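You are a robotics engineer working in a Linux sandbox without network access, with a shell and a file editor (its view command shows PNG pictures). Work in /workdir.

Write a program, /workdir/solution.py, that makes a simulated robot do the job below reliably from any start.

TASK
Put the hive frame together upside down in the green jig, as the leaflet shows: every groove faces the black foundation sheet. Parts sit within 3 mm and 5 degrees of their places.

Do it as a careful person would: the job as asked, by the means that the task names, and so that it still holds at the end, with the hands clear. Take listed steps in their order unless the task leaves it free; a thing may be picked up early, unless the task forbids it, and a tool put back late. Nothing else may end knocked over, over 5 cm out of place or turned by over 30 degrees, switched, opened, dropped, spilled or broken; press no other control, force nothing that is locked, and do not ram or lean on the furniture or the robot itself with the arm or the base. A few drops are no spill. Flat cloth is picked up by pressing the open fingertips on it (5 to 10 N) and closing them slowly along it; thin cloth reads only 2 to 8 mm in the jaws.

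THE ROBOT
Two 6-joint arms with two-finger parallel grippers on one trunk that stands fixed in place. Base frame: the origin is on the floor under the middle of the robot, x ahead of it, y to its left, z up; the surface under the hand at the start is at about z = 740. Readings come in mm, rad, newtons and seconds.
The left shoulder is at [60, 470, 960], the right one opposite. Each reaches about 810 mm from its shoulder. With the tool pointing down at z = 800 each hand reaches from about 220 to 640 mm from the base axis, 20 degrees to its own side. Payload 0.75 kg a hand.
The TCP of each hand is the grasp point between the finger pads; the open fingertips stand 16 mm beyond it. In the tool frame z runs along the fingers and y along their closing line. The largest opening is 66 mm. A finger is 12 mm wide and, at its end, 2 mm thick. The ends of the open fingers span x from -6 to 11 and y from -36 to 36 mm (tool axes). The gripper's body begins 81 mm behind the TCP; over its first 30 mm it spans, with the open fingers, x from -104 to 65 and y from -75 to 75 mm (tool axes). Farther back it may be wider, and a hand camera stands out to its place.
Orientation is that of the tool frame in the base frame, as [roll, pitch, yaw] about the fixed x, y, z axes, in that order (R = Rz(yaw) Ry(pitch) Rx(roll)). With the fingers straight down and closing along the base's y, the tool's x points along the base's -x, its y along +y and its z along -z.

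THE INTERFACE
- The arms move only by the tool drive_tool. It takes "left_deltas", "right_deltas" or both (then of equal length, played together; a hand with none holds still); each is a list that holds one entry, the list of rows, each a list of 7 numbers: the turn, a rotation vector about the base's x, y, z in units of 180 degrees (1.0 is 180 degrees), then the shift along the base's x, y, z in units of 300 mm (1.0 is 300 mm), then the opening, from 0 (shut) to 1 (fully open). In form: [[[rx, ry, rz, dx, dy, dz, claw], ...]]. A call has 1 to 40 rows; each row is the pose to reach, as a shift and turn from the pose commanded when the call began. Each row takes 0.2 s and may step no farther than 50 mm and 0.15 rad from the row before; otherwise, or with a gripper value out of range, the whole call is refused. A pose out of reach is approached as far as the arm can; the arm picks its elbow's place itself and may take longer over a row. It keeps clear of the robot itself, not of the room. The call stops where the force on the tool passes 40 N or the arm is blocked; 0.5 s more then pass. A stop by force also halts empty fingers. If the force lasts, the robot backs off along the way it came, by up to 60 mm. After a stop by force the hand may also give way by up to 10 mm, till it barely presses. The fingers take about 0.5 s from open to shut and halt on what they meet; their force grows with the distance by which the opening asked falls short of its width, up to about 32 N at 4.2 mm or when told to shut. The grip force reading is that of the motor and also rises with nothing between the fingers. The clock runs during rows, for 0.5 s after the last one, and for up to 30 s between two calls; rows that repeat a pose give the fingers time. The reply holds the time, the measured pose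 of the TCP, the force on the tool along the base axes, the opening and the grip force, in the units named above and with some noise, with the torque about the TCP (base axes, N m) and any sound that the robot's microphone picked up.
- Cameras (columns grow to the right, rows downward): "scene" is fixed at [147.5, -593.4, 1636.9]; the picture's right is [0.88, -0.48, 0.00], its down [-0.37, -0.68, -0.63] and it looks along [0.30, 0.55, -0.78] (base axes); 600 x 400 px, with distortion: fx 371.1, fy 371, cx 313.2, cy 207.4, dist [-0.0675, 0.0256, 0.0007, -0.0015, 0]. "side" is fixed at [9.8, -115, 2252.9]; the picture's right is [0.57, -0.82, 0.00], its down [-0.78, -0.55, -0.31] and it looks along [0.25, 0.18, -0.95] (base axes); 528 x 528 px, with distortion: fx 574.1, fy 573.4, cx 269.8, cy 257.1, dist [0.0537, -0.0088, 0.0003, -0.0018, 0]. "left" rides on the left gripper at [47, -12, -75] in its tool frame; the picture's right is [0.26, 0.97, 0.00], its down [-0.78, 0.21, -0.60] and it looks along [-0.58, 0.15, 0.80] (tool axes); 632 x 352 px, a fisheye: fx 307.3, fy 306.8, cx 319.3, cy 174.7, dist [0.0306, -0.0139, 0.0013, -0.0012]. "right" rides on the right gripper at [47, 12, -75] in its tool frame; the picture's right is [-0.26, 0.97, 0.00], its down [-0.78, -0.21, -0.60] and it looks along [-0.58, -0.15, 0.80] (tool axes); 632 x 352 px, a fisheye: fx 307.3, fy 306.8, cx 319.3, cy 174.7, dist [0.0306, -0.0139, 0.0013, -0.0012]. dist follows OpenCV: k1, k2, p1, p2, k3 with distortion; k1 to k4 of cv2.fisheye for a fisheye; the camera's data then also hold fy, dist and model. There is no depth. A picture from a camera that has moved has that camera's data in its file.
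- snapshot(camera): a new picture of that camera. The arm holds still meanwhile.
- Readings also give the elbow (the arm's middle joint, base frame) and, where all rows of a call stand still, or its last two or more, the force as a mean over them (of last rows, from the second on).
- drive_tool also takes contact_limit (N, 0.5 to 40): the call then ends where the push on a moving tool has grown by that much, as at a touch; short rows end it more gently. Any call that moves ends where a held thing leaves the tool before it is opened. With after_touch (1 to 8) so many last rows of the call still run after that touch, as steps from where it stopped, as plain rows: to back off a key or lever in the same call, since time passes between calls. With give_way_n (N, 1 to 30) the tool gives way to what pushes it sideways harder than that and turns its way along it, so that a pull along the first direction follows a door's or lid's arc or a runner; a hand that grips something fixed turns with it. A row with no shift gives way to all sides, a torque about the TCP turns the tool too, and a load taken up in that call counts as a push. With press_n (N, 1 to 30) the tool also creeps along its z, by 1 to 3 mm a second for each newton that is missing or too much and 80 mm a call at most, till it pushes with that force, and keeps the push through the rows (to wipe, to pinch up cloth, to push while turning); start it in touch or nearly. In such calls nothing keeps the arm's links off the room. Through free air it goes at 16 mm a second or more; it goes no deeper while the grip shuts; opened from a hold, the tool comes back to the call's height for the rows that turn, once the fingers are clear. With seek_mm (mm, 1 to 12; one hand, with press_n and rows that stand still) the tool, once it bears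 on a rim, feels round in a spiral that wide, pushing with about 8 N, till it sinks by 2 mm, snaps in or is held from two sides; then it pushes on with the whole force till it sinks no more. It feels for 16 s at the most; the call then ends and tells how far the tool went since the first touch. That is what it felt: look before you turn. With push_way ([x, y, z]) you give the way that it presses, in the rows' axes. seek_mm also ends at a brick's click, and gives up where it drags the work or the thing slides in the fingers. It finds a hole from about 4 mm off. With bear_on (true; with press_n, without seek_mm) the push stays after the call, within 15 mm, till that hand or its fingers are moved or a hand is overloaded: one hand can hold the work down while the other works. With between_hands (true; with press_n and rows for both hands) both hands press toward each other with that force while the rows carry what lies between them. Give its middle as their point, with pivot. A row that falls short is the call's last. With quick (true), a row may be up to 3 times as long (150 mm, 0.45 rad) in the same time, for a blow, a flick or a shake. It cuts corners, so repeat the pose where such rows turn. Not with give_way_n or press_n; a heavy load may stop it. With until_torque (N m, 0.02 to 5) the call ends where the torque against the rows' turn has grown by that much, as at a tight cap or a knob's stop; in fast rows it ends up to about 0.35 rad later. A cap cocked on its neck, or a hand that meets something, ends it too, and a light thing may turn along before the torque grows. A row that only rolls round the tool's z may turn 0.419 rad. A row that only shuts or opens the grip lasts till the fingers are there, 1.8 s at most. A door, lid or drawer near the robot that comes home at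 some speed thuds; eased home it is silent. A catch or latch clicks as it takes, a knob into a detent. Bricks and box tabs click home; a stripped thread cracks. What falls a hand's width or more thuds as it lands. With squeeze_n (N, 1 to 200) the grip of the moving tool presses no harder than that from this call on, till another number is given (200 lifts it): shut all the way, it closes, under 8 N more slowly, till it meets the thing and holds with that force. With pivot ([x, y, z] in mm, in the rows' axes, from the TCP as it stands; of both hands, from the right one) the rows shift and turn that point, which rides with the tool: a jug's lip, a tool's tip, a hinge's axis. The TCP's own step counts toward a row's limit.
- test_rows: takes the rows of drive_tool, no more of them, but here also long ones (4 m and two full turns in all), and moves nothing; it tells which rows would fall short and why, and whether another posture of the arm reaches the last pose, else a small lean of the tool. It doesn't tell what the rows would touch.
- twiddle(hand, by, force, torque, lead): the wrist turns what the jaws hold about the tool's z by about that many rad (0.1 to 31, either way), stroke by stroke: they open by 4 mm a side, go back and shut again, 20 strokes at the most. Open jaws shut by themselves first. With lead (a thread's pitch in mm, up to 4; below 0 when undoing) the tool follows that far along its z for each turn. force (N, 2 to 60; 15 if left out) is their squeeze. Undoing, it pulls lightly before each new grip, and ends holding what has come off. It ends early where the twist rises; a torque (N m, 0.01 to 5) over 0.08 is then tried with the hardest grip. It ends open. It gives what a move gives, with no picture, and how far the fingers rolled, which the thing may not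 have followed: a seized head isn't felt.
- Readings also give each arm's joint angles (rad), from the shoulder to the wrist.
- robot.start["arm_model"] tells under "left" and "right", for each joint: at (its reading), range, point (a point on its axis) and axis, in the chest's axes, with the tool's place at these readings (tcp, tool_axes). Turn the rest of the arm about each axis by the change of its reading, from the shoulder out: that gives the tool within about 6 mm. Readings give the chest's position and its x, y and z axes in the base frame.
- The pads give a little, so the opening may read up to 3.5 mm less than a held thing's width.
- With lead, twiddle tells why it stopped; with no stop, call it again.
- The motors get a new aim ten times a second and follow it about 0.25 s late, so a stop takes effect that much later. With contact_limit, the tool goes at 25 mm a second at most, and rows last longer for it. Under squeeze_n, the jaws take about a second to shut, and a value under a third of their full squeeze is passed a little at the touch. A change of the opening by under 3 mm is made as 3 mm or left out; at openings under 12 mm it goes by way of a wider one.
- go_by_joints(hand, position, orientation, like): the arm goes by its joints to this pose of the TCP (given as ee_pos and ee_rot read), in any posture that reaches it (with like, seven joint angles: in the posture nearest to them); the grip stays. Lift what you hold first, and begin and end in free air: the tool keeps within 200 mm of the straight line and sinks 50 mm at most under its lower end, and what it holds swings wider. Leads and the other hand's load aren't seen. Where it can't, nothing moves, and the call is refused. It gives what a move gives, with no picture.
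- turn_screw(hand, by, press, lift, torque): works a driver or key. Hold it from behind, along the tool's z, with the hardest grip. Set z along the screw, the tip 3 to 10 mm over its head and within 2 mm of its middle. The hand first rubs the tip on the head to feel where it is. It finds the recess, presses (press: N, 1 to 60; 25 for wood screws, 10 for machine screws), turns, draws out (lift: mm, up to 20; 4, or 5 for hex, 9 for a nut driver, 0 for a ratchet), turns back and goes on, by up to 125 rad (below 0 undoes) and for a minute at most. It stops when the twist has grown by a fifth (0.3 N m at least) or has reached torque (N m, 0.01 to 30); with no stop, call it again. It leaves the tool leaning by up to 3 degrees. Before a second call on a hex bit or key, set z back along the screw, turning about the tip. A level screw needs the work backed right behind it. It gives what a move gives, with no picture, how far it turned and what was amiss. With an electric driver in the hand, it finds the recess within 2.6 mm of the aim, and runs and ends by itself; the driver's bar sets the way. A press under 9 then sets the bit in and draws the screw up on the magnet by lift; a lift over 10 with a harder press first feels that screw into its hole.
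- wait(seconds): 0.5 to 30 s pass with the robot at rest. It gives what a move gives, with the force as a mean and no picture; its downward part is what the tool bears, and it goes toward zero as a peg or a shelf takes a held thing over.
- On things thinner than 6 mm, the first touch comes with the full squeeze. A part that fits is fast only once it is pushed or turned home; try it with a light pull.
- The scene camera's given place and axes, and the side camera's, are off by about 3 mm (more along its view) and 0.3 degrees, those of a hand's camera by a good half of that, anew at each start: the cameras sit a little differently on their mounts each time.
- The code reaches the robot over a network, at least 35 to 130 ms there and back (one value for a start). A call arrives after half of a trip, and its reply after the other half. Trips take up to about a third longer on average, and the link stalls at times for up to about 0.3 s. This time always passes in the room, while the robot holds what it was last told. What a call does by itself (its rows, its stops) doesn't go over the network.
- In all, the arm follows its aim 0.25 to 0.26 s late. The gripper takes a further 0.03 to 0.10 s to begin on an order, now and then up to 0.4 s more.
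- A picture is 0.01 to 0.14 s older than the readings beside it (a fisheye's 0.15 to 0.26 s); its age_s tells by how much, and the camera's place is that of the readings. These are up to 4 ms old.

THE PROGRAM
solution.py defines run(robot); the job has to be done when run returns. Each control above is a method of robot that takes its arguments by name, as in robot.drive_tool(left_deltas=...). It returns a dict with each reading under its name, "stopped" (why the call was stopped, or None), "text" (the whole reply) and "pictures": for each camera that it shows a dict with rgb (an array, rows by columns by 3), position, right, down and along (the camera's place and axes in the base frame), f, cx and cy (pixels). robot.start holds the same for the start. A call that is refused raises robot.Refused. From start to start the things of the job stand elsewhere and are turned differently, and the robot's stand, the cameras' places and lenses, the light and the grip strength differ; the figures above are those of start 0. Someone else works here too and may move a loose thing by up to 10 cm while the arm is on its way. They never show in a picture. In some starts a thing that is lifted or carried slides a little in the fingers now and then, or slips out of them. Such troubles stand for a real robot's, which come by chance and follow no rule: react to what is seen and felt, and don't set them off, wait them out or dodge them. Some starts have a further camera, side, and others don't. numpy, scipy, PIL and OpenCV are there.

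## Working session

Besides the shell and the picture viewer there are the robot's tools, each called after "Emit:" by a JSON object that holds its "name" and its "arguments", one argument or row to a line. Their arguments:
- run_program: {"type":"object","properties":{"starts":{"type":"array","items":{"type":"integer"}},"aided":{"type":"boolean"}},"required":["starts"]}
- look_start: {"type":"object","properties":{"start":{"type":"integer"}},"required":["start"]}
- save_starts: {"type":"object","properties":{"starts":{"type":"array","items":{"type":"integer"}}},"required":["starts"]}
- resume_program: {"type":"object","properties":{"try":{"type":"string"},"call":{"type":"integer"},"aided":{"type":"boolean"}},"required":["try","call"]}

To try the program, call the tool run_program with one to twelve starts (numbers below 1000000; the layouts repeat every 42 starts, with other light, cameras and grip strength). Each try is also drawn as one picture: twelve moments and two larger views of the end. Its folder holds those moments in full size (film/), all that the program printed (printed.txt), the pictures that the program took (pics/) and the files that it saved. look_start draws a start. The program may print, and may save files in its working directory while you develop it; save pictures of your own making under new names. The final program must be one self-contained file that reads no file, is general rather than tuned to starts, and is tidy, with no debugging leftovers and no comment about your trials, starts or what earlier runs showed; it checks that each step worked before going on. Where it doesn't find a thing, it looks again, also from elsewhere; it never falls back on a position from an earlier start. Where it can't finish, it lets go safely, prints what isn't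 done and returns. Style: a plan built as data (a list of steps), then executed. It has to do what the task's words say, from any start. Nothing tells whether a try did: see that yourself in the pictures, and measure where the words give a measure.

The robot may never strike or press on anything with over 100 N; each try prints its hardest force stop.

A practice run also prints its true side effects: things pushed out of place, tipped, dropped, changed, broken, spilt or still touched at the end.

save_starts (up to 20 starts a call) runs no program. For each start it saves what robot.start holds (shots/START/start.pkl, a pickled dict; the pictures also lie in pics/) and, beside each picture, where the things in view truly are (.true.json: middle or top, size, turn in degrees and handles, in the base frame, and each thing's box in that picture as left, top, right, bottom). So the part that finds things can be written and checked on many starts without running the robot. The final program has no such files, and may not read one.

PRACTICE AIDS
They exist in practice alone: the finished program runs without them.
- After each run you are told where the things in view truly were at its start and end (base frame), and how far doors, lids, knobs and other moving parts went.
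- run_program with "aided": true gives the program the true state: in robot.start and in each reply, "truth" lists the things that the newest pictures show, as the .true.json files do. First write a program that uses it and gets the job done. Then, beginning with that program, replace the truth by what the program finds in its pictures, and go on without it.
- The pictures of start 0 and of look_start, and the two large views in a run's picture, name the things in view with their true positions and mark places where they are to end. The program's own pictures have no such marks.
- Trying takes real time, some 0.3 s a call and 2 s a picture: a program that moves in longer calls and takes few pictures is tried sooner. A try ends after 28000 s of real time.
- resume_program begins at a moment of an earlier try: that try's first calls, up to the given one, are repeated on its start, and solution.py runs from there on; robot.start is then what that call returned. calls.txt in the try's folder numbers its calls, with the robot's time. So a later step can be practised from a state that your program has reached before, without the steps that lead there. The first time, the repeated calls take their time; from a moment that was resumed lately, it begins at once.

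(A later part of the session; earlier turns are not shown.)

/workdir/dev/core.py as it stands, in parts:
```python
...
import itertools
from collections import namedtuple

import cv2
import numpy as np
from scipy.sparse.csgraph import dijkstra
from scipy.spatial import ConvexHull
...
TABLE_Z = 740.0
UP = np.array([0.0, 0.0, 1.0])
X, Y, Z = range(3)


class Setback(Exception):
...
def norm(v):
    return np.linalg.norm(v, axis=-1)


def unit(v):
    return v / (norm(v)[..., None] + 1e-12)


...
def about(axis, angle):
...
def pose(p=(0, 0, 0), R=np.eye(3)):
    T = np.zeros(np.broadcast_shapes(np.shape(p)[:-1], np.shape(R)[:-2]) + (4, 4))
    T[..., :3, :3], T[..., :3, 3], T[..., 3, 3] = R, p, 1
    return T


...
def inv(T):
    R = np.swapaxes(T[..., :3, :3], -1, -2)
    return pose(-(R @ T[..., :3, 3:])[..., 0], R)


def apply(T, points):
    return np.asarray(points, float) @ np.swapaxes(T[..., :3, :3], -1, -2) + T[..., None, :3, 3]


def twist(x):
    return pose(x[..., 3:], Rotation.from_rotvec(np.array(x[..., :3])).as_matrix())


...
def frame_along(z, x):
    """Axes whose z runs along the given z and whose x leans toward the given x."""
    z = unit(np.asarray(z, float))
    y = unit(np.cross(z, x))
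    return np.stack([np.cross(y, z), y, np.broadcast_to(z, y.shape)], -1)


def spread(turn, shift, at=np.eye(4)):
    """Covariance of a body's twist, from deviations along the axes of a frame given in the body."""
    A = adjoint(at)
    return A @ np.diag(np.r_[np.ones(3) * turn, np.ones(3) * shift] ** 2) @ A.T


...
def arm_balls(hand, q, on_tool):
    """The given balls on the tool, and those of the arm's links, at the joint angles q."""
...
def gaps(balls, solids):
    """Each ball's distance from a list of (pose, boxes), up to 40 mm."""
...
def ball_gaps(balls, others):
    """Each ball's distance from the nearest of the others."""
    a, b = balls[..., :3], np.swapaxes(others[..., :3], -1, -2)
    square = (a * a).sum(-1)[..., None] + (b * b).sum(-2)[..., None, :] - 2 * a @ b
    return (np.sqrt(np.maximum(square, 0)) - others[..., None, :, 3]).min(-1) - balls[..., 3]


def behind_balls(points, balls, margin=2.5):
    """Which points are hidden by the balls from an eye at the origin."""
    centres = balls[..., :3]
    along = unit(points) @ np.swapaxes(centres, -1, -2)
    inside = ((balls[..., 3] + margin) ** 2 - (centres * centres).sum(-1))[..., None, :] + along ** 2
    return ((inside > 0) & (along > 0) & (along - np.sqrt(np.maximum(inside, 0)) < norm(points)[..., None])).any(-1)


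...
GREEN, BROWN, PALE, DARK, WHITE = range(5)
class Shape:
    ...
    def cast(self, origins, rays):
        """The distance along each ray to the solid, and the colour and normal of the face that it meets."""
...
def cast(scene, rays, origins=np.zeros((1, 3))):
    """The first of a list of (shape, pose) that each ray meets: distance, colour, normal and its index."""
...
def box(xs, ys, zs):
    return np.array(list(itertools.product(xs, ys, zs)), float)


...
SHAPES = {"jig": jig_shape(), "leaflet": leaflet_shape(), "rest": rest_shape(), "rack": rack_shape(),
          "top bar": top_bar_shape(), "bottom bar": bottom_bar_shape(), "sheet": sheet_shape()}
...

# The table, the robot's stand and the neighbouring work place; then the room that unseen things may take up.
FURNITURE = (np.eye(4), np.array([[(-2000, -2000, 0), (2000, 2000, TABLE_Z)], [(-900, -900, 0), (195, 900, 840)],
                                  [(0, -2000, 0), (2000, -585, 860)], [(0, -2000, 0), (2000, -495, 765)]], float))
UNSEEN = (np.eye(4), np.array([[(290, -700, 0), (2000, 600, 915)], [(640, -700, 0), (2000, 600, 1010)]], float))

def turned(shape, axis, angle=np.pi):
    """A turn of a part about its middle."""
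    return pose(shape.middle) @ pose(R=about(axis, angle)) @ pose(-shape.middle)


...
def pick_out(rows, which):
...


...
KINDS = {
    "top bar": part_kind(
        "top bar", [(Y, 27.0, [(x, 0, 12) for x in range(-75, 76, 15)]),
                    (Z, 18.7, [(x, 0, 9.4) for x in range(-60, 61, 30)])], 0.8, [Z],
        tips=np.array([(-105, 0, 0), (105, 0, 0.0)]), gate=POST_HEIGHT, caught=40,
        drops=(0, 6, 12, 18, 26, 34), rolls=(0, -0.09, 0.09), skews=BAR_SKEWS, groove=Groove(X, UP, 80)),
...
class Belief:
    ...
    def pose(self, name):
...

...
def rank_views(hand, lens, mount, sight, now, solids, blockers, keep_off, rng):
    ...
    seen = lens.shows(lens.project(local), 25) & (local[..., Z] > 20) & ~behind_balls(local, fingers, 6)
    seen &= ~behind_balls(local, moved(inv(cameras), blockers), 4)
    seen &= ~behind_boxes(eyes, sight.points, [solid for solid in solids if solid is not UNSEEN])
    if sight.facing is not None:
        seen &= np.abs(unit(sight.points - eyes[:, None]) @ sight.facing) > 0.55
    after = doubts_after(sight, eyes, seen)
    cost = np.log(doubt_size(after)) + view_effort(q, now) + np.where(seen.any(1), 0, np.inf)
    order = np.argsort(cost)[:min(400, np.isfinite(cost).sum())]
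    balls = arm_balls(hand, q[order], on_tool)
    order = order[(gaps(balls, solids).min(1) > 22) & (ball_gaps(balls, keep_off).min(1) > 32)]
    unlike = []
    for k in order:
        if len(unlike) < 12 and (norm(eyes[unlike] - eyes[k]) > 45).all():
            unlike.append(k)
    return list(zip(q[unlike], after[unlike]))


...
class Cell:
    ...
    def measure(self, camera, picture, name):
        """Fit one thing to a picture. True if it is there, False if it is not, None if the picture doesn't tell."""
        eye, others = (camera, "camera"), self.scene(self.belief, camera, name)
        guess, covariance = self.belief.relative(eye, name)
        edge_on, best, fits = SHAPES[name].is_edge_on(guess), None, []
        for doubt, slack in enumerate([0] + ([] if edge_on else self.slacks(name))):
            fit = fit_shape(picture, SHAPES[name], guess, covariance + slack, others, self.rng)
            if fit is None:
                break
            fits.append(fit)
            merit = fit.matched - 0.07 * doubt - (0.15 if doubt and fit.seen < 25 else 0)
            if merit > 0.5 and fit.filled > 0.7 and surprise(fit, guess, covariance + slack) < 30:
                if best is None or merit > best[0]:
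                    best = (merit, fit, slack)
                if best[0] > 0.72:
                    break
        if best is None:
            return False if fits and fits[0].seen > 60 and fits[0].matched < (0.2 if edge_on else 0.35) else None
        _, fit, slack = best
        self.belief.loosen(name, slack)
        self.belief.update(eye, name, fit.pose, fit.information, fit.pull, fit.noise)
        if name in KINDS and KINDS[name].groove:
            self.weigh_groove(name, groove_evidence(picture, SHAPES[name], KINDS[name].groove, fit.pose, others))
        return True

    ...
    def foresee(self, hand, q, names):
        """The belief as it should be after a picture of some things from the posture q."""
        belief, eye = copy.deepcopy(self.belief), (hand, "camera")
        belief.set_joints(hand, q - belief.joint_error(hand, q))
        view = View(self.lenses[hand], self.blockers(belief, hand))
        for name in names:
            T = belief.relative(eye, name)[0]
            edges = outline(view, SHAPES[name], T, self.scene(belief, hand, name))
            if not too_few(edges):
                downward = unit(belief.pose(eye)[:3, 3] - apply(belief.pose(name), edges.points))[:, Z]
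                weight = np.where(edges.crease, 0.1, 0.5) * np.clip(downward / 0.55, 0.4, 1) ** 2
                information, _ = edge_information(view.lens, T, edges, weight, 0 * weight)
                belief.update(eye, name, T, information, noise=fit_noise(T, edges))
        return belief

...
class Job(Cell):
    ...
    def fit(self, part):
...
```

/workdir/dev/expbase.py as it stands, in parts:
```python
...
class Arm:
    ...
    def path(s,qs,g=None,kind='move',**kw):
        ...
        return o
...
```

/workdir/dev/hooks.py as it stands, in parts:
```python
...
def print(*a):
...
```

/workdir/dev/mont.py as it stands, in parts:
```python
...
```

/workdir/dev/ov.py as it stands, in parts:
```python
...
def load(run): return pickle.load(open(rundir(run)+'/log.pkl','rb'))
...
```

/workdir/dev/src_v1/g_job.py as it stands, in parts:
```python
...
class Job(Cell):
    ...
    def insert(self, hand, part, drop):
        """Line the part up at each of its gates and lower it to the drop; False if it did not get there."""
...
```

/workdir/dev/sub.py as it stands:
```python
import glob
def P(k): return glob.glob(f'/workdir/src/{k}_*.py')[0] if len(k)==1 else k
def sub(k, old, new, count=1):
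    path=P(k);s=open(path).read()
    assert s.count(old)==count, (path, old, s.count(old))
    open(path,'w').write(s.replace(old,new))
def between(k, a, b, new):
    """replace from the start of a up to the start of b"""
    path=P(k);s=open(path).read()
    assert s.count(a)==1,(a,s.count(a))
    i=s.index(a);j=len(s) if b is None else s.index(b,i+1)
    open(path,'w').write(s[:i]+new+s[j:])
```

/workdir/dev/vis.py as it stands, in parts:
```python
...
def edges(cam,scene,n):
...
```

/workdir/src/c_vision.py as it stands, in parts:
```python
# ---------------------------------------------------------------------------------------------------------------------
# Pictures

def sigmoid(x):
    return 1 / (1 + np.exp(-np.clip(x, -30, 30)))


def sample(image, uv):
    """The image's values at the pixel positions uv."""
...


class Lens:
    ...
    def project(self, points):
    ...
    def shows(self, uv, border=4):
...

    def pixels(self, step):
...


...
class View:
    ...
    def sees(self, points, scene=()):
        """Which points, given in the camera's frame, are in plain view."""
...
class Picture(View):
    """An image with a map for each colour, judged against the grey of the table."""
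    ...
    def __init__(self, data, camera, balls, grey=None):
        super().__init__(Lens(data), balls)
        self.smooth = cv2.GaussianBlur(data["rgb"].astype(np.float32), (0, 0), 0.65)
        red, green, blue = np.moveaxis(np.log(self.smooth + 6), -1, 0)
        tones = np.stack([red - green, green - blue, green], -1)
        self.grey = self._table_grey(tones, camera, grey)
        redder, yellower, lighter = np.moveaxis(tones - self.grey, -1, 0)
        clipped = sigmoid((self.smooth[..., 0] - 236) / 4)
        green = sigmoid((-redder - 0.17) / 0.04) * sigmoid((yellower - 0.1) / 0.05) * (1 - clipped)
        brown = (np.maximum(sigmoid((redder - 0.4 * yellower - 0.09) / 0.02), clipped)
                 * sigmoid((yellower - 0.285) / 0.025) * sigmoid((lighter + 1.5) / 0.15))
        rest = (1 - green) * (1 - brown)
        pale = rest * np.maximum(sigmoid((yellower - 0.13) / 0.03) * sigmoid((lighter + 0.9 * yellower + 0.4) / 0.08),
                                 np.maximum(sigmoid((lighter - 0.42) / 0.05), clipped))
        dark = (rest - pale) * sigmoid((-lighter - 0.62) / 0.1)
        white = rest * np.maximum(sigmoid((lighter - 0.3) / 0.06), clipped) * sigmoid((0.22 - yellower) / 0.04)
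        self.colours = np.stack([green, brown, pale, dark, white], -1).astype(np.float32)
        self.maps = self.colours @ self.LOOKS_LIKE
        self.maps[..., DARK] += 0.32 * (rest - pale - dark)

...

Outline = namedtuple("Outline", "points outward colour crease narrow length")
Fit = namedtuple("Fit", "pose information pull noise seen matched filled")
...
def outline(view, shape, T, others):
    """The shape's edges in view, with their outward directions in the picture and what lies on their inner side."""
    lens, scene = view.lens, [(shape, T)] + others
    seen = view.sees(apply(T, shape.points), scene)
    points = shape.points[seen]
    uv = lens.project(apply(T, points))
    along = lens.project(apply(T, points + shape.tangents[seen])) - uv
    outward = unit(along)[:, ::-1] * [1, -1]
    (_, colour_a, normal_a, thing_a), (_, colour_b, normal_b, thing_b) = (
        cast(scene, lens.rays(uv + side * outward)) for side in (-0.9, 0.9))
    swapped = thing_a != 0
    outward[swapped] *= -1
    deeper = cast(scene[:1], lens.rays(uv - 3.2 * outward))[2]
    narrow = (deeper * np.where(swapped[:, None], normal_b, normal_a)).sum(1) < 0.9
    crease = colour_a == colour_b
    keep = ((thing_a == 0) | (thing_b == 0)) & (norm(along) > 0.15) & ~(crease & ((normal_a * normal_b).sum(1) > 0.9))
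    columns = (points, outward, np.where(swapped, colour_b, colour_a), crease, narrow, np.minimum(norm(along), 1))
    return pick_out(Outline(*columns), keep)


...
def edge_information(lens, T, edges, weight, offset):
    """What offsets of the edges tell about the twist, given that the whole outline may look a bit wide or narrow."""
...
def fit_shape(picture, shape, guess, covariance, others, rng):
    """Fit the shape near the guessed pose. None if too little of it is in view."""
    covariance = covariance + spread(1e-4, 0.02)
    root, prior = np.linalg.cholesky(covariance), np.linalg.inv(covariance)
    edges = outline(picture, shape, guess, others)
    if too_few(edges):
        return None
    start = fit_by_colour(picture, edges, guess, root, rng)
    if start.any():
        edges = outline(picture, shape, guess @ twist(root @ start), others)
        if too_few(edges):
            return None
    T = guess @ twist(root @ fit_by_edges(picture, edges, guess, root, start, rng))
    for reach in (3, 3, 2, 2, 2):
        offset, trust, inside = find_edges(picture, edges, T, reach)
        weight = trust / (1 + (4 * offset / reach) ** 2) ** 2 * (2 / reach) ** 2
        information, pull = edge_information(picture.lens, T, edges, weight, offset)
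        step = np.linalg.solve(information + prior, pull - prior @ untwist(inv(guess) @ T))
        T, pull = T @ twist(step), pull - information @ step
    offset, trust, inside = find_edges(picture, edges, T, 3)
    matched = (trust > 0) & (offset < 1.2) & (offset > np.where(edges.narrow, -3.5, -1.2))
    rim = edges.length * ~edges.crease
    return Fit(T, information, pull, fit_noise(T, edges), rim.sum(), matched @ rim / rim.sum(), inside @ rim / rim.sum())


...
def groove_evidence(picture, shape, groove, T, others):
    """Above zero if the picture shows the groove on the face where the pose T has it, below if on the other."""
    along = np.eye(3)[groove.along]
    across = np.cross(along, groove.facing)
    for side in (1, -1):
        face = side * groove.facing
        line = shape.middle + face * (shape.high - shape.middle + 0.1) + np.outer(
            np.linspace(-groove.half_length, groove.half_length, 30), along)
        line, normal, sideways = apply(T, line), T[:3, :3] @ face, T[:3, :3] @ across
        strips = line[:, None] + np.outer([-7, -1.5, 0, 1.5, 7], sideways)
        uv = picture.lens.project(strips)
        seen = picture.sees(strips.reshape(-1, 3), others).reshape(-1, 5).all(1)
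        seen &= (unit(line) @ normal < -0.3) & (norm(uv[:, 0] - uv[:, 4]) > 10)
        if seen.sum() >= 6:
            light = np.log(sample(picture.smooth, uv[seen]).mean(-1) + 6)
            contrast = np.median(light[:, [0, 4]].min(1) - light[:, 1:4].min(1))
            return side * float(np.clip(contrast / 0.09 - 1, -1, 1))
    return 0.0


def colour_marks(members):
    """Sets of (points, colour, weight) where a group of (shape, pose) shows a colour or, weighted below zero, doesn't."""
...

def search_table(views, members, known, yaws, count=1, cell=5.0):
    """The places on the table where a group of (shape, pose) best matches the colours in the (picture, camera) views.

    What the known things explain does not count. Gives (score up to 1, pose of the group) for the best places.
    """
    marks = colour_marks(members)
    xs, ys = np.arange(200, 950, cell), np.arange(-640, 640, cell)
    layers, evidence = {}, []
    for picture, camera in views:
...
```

View /workdir/view/a.png

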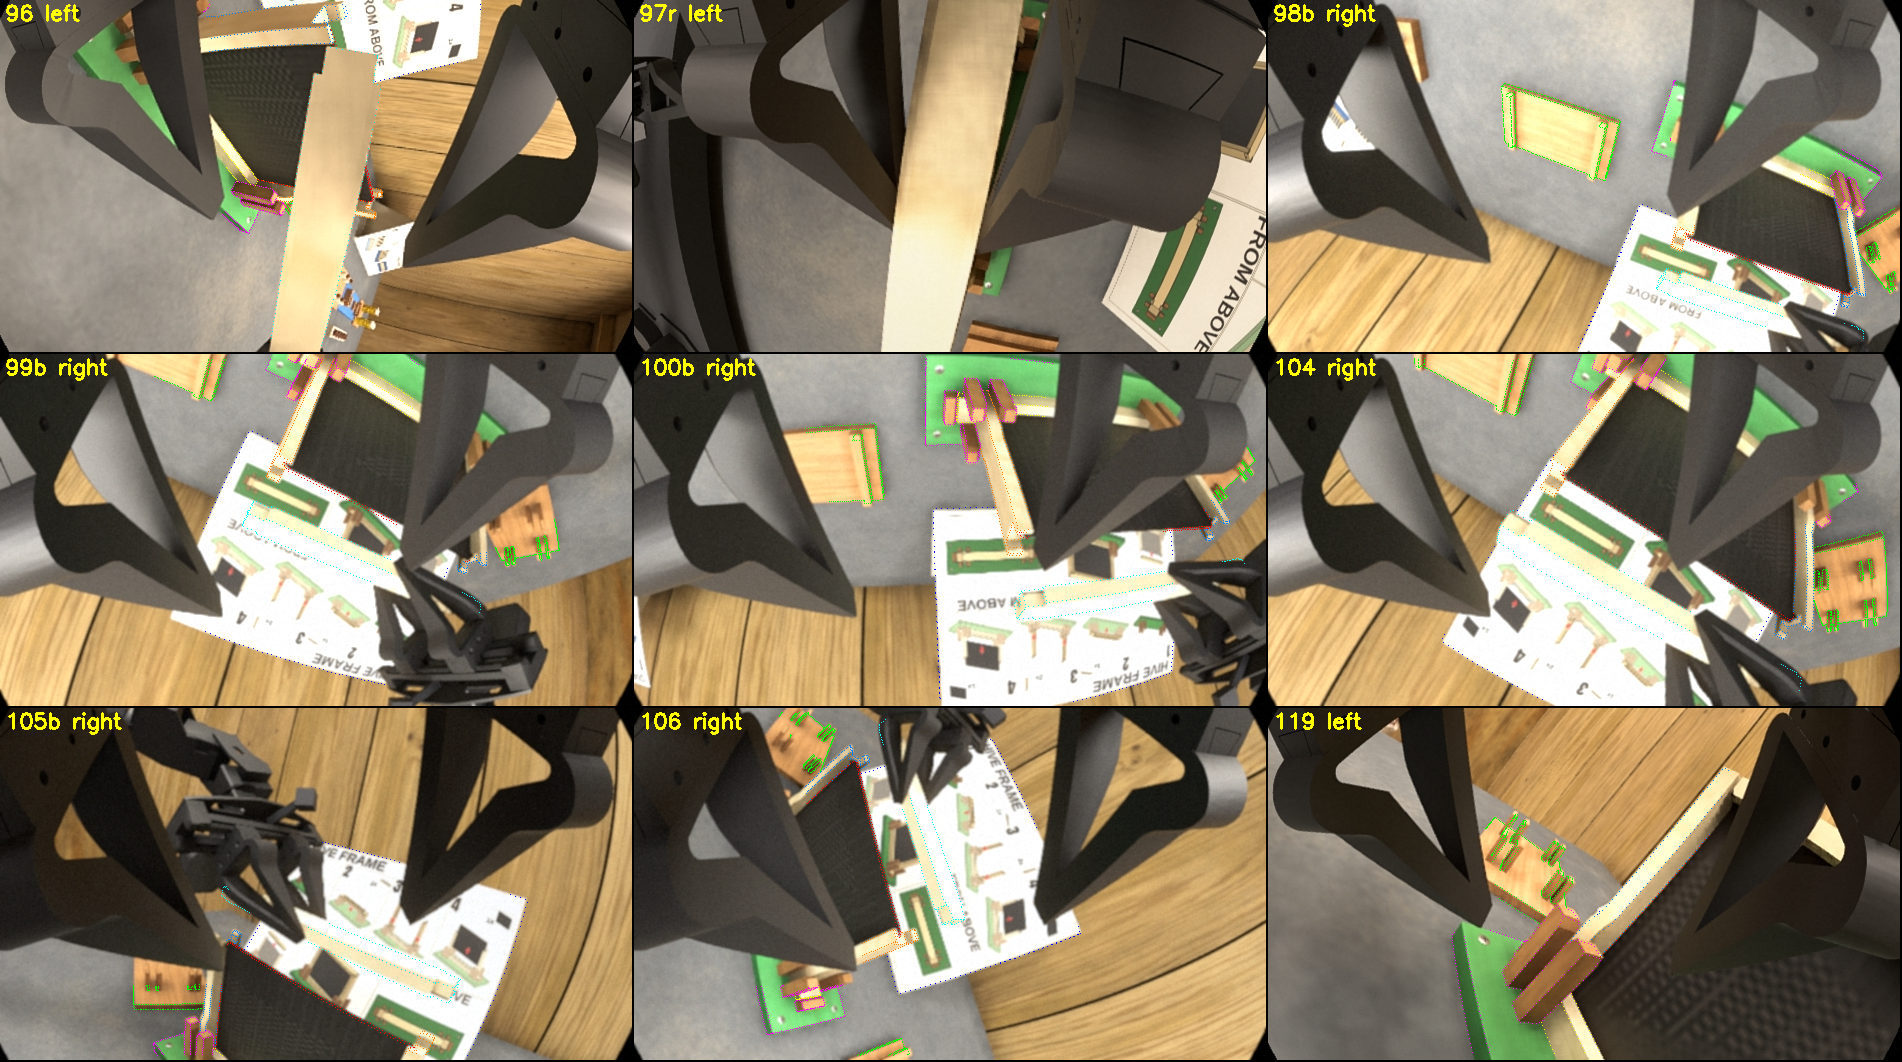

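```bash
cd /workdir/dev; cat > gr.py <<'EOF'
from ov import *
import os,core
rows=[]
for f in sorted(glob.glob('/workdir/runs/0[12][0-9]_start*/log.pkl')):
    r=f.split('/')[-2]
    if int(r[:3])<18 or r=='019_start18': continue
    L=pickle.load(open(f,'rb'))
    for i,e in enumerate(L):
        p=None
        for name,res,fs in e['fits']:
            if res and name in KINDS and KINDS[name].groove:
                p=p or Picture(e['data'],e['eye'],e['balls'],e['grey']);shape=SHAPES[name];groove=KINDS[name].groove;T=e['after'][name];others=[(SHAPES[m],U) for m,U in e['after'].items() if m!=name]
                along=np.eye(3)[groove.along];across=np.cross(along,groove.facing)
                for side in (1,-1):
                    face=side*groove.facing
                    line=shape.middle+face*(shape.high-shape.middle+0.1)+np.outer(np.linspace(-groove.half_length,groove.half_length,30),along)
                    line,normal,sideways=apply(T,line),T[:3,:3]@face,T[:3,:3]@across
                    strips=line[:,None]+np.outer([-7,-1.5,0,1.5,7],sideways);uv=p.lens.project(strips)
                    seen=p.sees(strips.reshape(-1,3),others).reshape(-1,5).all(1)
                    seen&=(unit(line)@normal<-0.3)&(norm(uv[:,0]-uv[:,4])>10)
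                    if seen.sum()>=6:
                        rgb=sample(p.smooth,uv[seen]);light=np.log(rgb.mean(-1)+6);lb=np.log(rgb[...,2]+6)
                        rows.append((r,i,name[:7],side,np.median(light[:,[0,4]].min(1)-light[:,1:4].min(1)),np.median(lb[:,[0,4]].min(1)-lb[:,1:4].min(1)),np.median(rgb[:,[0,4]].mean(-1)),seen.sum(),np.median(unit(line)@normal),np.median(norm(uv[:,0]-uv[:,4])),name in e['held'].values()))
pickle.dump(rows,open('/tmp/gr.pkl','wb'))
np.set_printoptions(precision=2,suppress=True,linewidth=200)
for n in ('top bar','bottom ','end bar'):
    for s in (1,-1):
        x=[q for q in rows if q[2]==n and q[3]==s]
        if x:
            print(n,s,len(x),'mean',np.percentile([q[4] for q in x],[0,2,10,50,90,98,100]),'blue',np.percentile([q[5] for q in x],[0,2,10,50,90,98,100]))
            for q in sorted(x,key=lambda q:s*q[5])[:7]: print('    ',q[0],q[1],np.array(q[4:],float))
EOF
timeout 550 python3 gr.py
```

```text
top bar 1 475 mean [-0.35  0.05  0.35  0.58  0.81  0.99  1.91] blue [-0.52  0.09  0.49  0.73  0.99  1.25  2.32]
     018_start4 73 [ -0.35  -0.52 188.06  27.    -0.43  12.66   0.  ]
     018_start4 58 [ -0.17  -0.12 193.35  10.    -0.83  19.84   0.  ]
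     019_start12 20 [ -0.06  -0.07 160.13  20.    -0.89  31.22   1.  ]
     018_start3 76 [ -0.02  -0.07 193.17  29.    -0.55  13.98   0.  ]
     018_start5 77 [  0.01  -0.03 192.6   29.    -0.54  12.01   0.  ]
     019_start19 16 [ -0.    -0.01 167.12  19.    -0.45  14.35   1.  ]
     019_start12 22 [ -0.    -0.   254.24  19.    -0.56  18.09   1.  ]
top bar -1 7 mean [-0.52 -0.51 -0.45 -0.04  0.32  0.7   0.79] blue [-0.82 -0.81 -0.78 -0.08  0.5   1.12  1.27]
     019_start12 16 [  0.79   1.27 254.34  30.    -0.79  21.52   0.  ]
     019_start12 23 [ -0.    -0.01 252.55  24.    -0.52  16.6    1.  ]
     019_start12 25 [ -0.01  -0.02 238.18  14.    -0.59  18.49   1.  ]
     019_start12 24 [ -0.04  -0.08 226.65  25.    -0.74  23.03   1.  ]
     019_start12 13 [ -0.41  -0.68 203.59  28.    -0.75  27.76   0.  ]
     019_start12 14 [ -0.39  -0.75 213.45  30.    -0.94  21.83   0.  ]
     019_start12 12 [ -0.52  -0.82 193.99  20.    -0.98  20.83   0.  ]
bottom  -1 210 mean [-0.09 -0.03 -0.01 -0.    0.    0.    0.  ] blue [-0.08 -0.05 -0.03 -0.01  0.    0.    0.01]
     019_start20 95 [  0.     0.01 210.62   7.    -0.42  10.16   1.  ]
     019_start4 14 [  0.     0.01 238.46   6.    -0.89  29.87   0.  ]
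     018_start1 14 [  0.     0.01 222.35   7.    -0.9   28.3    0.  ]
     019_start12 17 [  0.     0.   241.99  21.    -0.62  22.12   0.  ]
     018_start5 14 [  0.     0.   254.45   8.    -0.89  27.8    0.  ]
     019_start16 92 [  0.     0.   250.48  17.    -0.84  29.47   0.  ]
     019_start20 90 [  0.     0.   242.24   9.    -0.66  15.15   1.  ]
end bar 1 346 mean [0.04 0.17 0.33 0.59 0.97 1.29 1.45] blue [0.06 0.22 0.36 0.63 1.06 1.58 1.9 ]
     018_start4 50 [  0.04   0.06 102.55   8.    -0.9   11.05   0.  ]
     018_start3 69 [  0.12   0.13 187.07  28.    -0.78  10.56   0.  ]
     019_start28 66 [  0.13   0.16 168.92  11.    -0.72   9.79   0.  ]
     018_start5 71 [  0.15   0.17 130.69  14.    -0.65   9.95   0.  ]
     019_start12 84 [  0.16   0.19 216.34  29.    -0.38  12.7    0.  ]
     019_start31 72 [  0.16   0.2  187.14  25.    -0.72  10.66   0.  ]
     019_start28 70 [  0.17   0.22 215.21  20.    -0.77  10.28   0.  ]
end bar -1 151 mean [-0.11 -0.09 -0.05 -0.01  0.01  0.01  0.03] blue [-0.11 -0.1  -0.06 -0.01  0.01  0.02  0.04]
     019_start31 52 [  0.03   0.04 151.04  14.    -0.68  19.97   1.  ]
     019_start4 100 [ 0.02  0.03 79.94 15.   -0.34 36.3   0.  ]
     018_start2 101 [ 0.01  0.03 77.5  30.   -0.45 22.97  0.  ]
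     019_start4 64 [  0.     0.02 123.07  21.    -0.44  12.27   0.  ]
     019_start16 56 [  0.01   0.02 126.78  19.    -0.63  16.94   0.  ]
     018_start1 66 [  0.02   0.02 187.23  27.    -0.46  16.87   1.  ]
     018_start1 67 [  0.01   0.02 166.84  24.    -0.97  32.94   1.  ]
```

```bash
cd /workdir; cat > /tmp/e.py <<'EOF'
import sys; sys.path.insert(0,'/workdir/dev')
from sub import *
# memory
between('e','''    balls = arm_balls(hand, q[order], on_tool)
    order = order[''','''    return list(zip(q[unlike]''','''    order = order[gaps(arm_balls(hand, q[order], on_tool), solids).min(1) > 22]
    unlike = []
    for k in order:
        if len(unlike) < 12 and (norm(eyes[unlike] - eyes[k]) > 45).all():
            if ball_gaps(arm_balls(hand, q[k], on_tool), keep_off).min() > 32:
                unlike.append(k)
''')
# trunk
between('b',"# The table, the robot's stand",'UNSEEN =','''# The table, the robot's stand and trunk and the neighbouring work place; then the room that unseen things may take up.
FURNITURE = (np.eye(4), np.array([[(-2000, -2000, 0), (2000, 2000, TABLE_Z)], [(-900, -900, 0), (195, 900, 840)],
                                  [(-900, -220, 0), (50, 220, 1600)], [(0, -2000, 0), (2000, -585, 860)],
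                                  [(0, -2000, 0), (2000, -495, 765)]], float))
''')
# blind edges
sub('c','"points outward colour crease narrow length"','"points outward colour against crease narrow length"')
sub('c','''    columns = (points, outward, np.where(swapped, colour_b, colour_a), crease, narrow, np.minimum(norm(along), 1))
    return pick_out(Outline(*columns), keep)''','''    colours = np.where(swapped, [colour_b, colour_a], [colour_a, colour_b])
    return pick_out(Outline(points, outward, *colours, crease, narrow, np.minimum(norm(along), 1)), keep)''')
sub('c','''their outward directions in the picture and what lies on their inner side."""''','''their outward directions in the picture and the colours on either side."""''')
sub('c','''    rim = edges.length * ~edges.crease
    return Fit(''','''    beside = picture.lens.project(apply(T, edges.points))[:, None] + edges.outward[:, None] * [[-2], [2]]
    rim = edges.length * ~edges.crease * (sample(picture.smooth, beside).min((1, 2)) < CLIPPED)
    if rim.sum() < 10:
        return None
    return Fit(''')
sub('c','sigmoid((self.smooth[..., 0] - 236) / 4)','sigmoid((self.smooth[..., 0] - CLIPPED) / 4)')
sub('c','''# Pictures

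def sigmoid''','''# Pictures

CLIPPED = 236


def sigmoid''')
sub('f','''                information, _ = edge_information(view.lens''','''                weight[(edges.colour == PALE) & (edges.against == WHITE)] *= 0.3
                information, _ = edge_information(view.lens''')
# groove evidence
sub('c','''            light = np.log(sample(picture.smooth, uv[seen]).mean(-1) + 6)
            contrast = np.median(light[:, [0, 4]].min(1) - light[:, 1:4].min(1))
            return side * float(np.clip(contrast / 0.09 - 1, -1, 1))
''','''            blue = sample(picture.smooth, uv[seen])[..., 2]
            contrast = np.median(np.log((blue[:, [0, 4]].min(1) + 6) / (blue[:, 1:4].min(1) + 6)))
            plain = -0.4 if np.median(blue) > CLIPPED else -0.8
            return side * np.interp(contrast, (-0.15, -0.08, 0.04, 0.1, 0.2), (0, plain, plain, 0, 1))
''')
sub('f','if name in KINDS and KINDS[name].groove:','if name in KINDS and KINDS[name].groove and name not in self.placed and fit.matched > 0.65:')
# evidence class + volume search
between('c','def search_table(',None,'''class Evidence:
    """The colours that (picture, camera) views show at points over the table, but for what the known things explain."""

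    CELL = 5.0
    XS, YS = np.arange(200, 950, CELL), np.arange(-640, 640, CELL)

    def __init__(self, views, known):
        self.layers, self.views = {}, []
        for picture, camera in views:
            uv = picture.lens.pixels(4)
            rays = picture.lens.rays(uv.reshape(-1, 2))
            explained = cast([(shape, inv(camera) @ T) for shape, T in known], rays)[1]
            masks = [~behind_balls(rays * 2000, picture.balls)] + [~np.isin(explained, (c, WHITE)) for c in range(5)]
            masks = np.column_stack(masks).reshape(*uv.shape[:2], 6).astype(np.float32)
            masks = cv2.resize(cv2.erode(masks, np.ones((2, 2))), tuple(picture.lens.size))
            self.views.append((picture.lens, inv(camera), masks[..., 0].copy(), picture.colours * masks[..., 1:]))

    def layer(self, z):
        if z not in self.layers:
            points, total, seen_by = box(self.XS, self.YS, (TABLE_Z + z,)), 0, 0.3
            for lens, to_camera, free, maps in self.views:
                local = apply(to_camera, points).reshape(len(self.XS), len(self.YS), 3)
                uv = lens.project(local)
                seen = (lens.shows(uv) * (local[..., Z] > 5) * sample(free, uv))[..., None]
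                total, seen_by = total + seen * sample(maps, uv), seen_by + seen
            self.layers[z] = (total / seen_by).astype(np.float32)
        return self.layers[z]

    def find_standing(self, members, yaws):
        """The place on the table that best fits a group of (shape, pose), after its score of up to 1."""
        marks, rows, columns = colour_marks(members), len(self.XS), len(self.YS)
        size = int(max(norm(points[:, :2]).max() for points, _, _ in marks) / self.CELL) + 2
        scores = np.zeros((len(yaws), rows, columns), np.float32)
        for points, c, weight in marks:
            points = points[np.linspace(0, len(points) - 1, min(len(points), 110)).astype(int)]
            heights = np.where(points[:, Z] < 30, np.round(points[:, Z] / 10) * 10, np.round(points[:, Z] / 20) * 20)
            padded = {z: np.pad(self.layer(z)[..., c], size) * np.float32(weight / len(points)) for z in set(heights)}
            for score, yaw in zip(scores, yaws):
                cells = np.round((points @ about(Z, yaw).T)[:, :2] / self.CELL).astype(int) + size
                for (i, j), z in zip(cells, heights):
                    score += padded[z][i:i + rows, j:j + columns]
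        k, i, j = np.unravel_index(scores.argmax(), scores.shape)
        return (scores.max() / sum(max(weight, 0) for _, _, weight in marks),
                pose((self.XS[i], self.YS[j], TABLE_Z), about(Z, yaws[k])))

    def find_fallen(self, shape, near, rng):
        """Poses of any kind, around a point, that fit a part: the best first, each after its score of up to 1."""
        heights, corner = np.arange(0, 220, self.CELL), np.array([self.XS[0], self.YS[0], TABLE_Z])
        volume = np.stack([self.layer(z)[..., shape.colours[0]] for z in heights], -1)
        volume *= (np.hypot(self.XS[:, None] - near[X], self.YS - near[Y]) < 380)[..., None]
        size, grid = shape.high - shape.low, shape.grid(14) - shape.middle
        broad = size > size.min()
        grid = np.unique(grid * broad, axis=0)
        rim = grid[(np.abs(grid) > size / 2 - 1)[:, broad].any(1)]
        inner, outer, corners = grid * (1 - 10 / size), rim * (1 + 18 / size), shape.grid(1e3) - shape.middle

        def score(T):
            inside, outside = (map_coordinates(volume, (apply(T, points) - corner).T / self.CELL, order=1).mean(0)
                               for points in (inner, outer))
            return inside - 0.7 * outside - 0.02 * np.maximum(TABLE_Z - apply(T, corners)[..., Z].min(1), 0)

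        for _ in range(3):
            chances = volume.ravel().astype(float) ** 6 + 1e-12
            seeds = np.unravel_index(rng.choice(volume.size, 12000, p=chances / chances.sum()), volume.shape)
            T = pose(corner + self.CELL * np.column_stack(seeds), Rotation.random(12000, random_state=rng).as_matrix())
            for keep, shift in zip((150, 100, 60, 40, 20, 10, 5, 5), (20, 16, 12, 8, 6, 4, 2, 1)):
                best = T[np.argsort(-score(T))[:keep]]
                steps = rng.normal(size=(3000, 6)) * shift * [0.012, 0.012, 0.012, 1, 1, 1] * (rng.random((3000, 6)) < 0.5)
                T = np.vstack([best, best[rng.integers(keep, size=3000)] @ twist(steps)])
            T = T[[score(T).argmax()]]
            yield score(T)[0], T[0] @ pose(-shape.middle)
            for i, j, _ in np.round((apply(T[0], inner) - corner) / self.CELL).astype(int):
                volume[max(i - 3, 0):i + 4, max(j - 3, 0):j + 4] = 0


def settle_turn(views, shape, T, known, rng):
    """The way round that a fallen part lies, given where its length runs: the pose that best fits the views' edges."""
    length, width, thickness = np.argsort(shape.low - shape.high)
    covariance, options = spread(np.where(np.arange(3) == length, 0.15, 0.04), 5, pose(shape.middle)), []
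    if shape.high[width] - shape.low[width] > 100:
        return T
    level = pose(apply(T, [shape.middle])[0], frame_along(T[:3, length], UP))
    level = level @ pose(R=frame_along(np.eye(3)[length], np.eye(3)[thickness]).T) @ pose(-shape.middle)
    for roll, end_over_end in itertools.product(np.arange(4) * np.pi / 2, (0, np.pi)):
        guess = level @ turned(shape, length, roll) @ turned(shape, thickness, end_over_end)
        fits = [(camera, fit_shape(picture, shape, inv(camera) @ guess, covariance,
                                   [(other, inv(camera) @ U) for other, U in known], rng)) for picture, camera in views]
        fits = [(fit.matched ** 3 * min(fit.seen, 150), camera @ fit.pose) for camera, fit in fits if fit]
        if fits:
            options.append((sum(merit for merit, _ in fits), max(fits, key=first)[1]))
    return max(options, key=first)[1] if options else T


''')
sub('a','from scipy.sparse.csgraph','from scipy.ndimage import map_coordinates\nfrom scipy.sparse.csgraph')
sub('a','from collections import namedtuple\n','from collections import namedtuple\nfrom operator import itemgetter\n')
sub('a','X, Y, Z = range(3)\n','X, Y, Z = range(3)\nfirst = itemgetter(0)\n')
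EOF
python3 /tmp/e.py; grep -n "first\b" src/*.py | grep -v '"""\|#'
```

```text
src/a_geometry.py:22:first = itemgetter(0)
src/b_shapes.py:77:        first = d < depth
src/b_shapes.py:78:        depth[first], colour[first], normal[first], index[first] = d[first], c[first], n[first] @ T[:3, :3].T, k
src/c_vision.py:417:            options.append((sum(merit for merit, _ in fits), max(fits, key=first)[1]))
src/c_vision.py:418:    return max(options, key=first)[1] if options else T
src/f_robot.py:34:        for first in range(0, len(steps), 40):
src/f_robot.py:35:            origin, T = forward(self.hand, self.command), forward(self.hand, np.array(steps[first:first + 40]))
src/f_robot.py:38:            self.command = steps[first:first + 40][-1]
```

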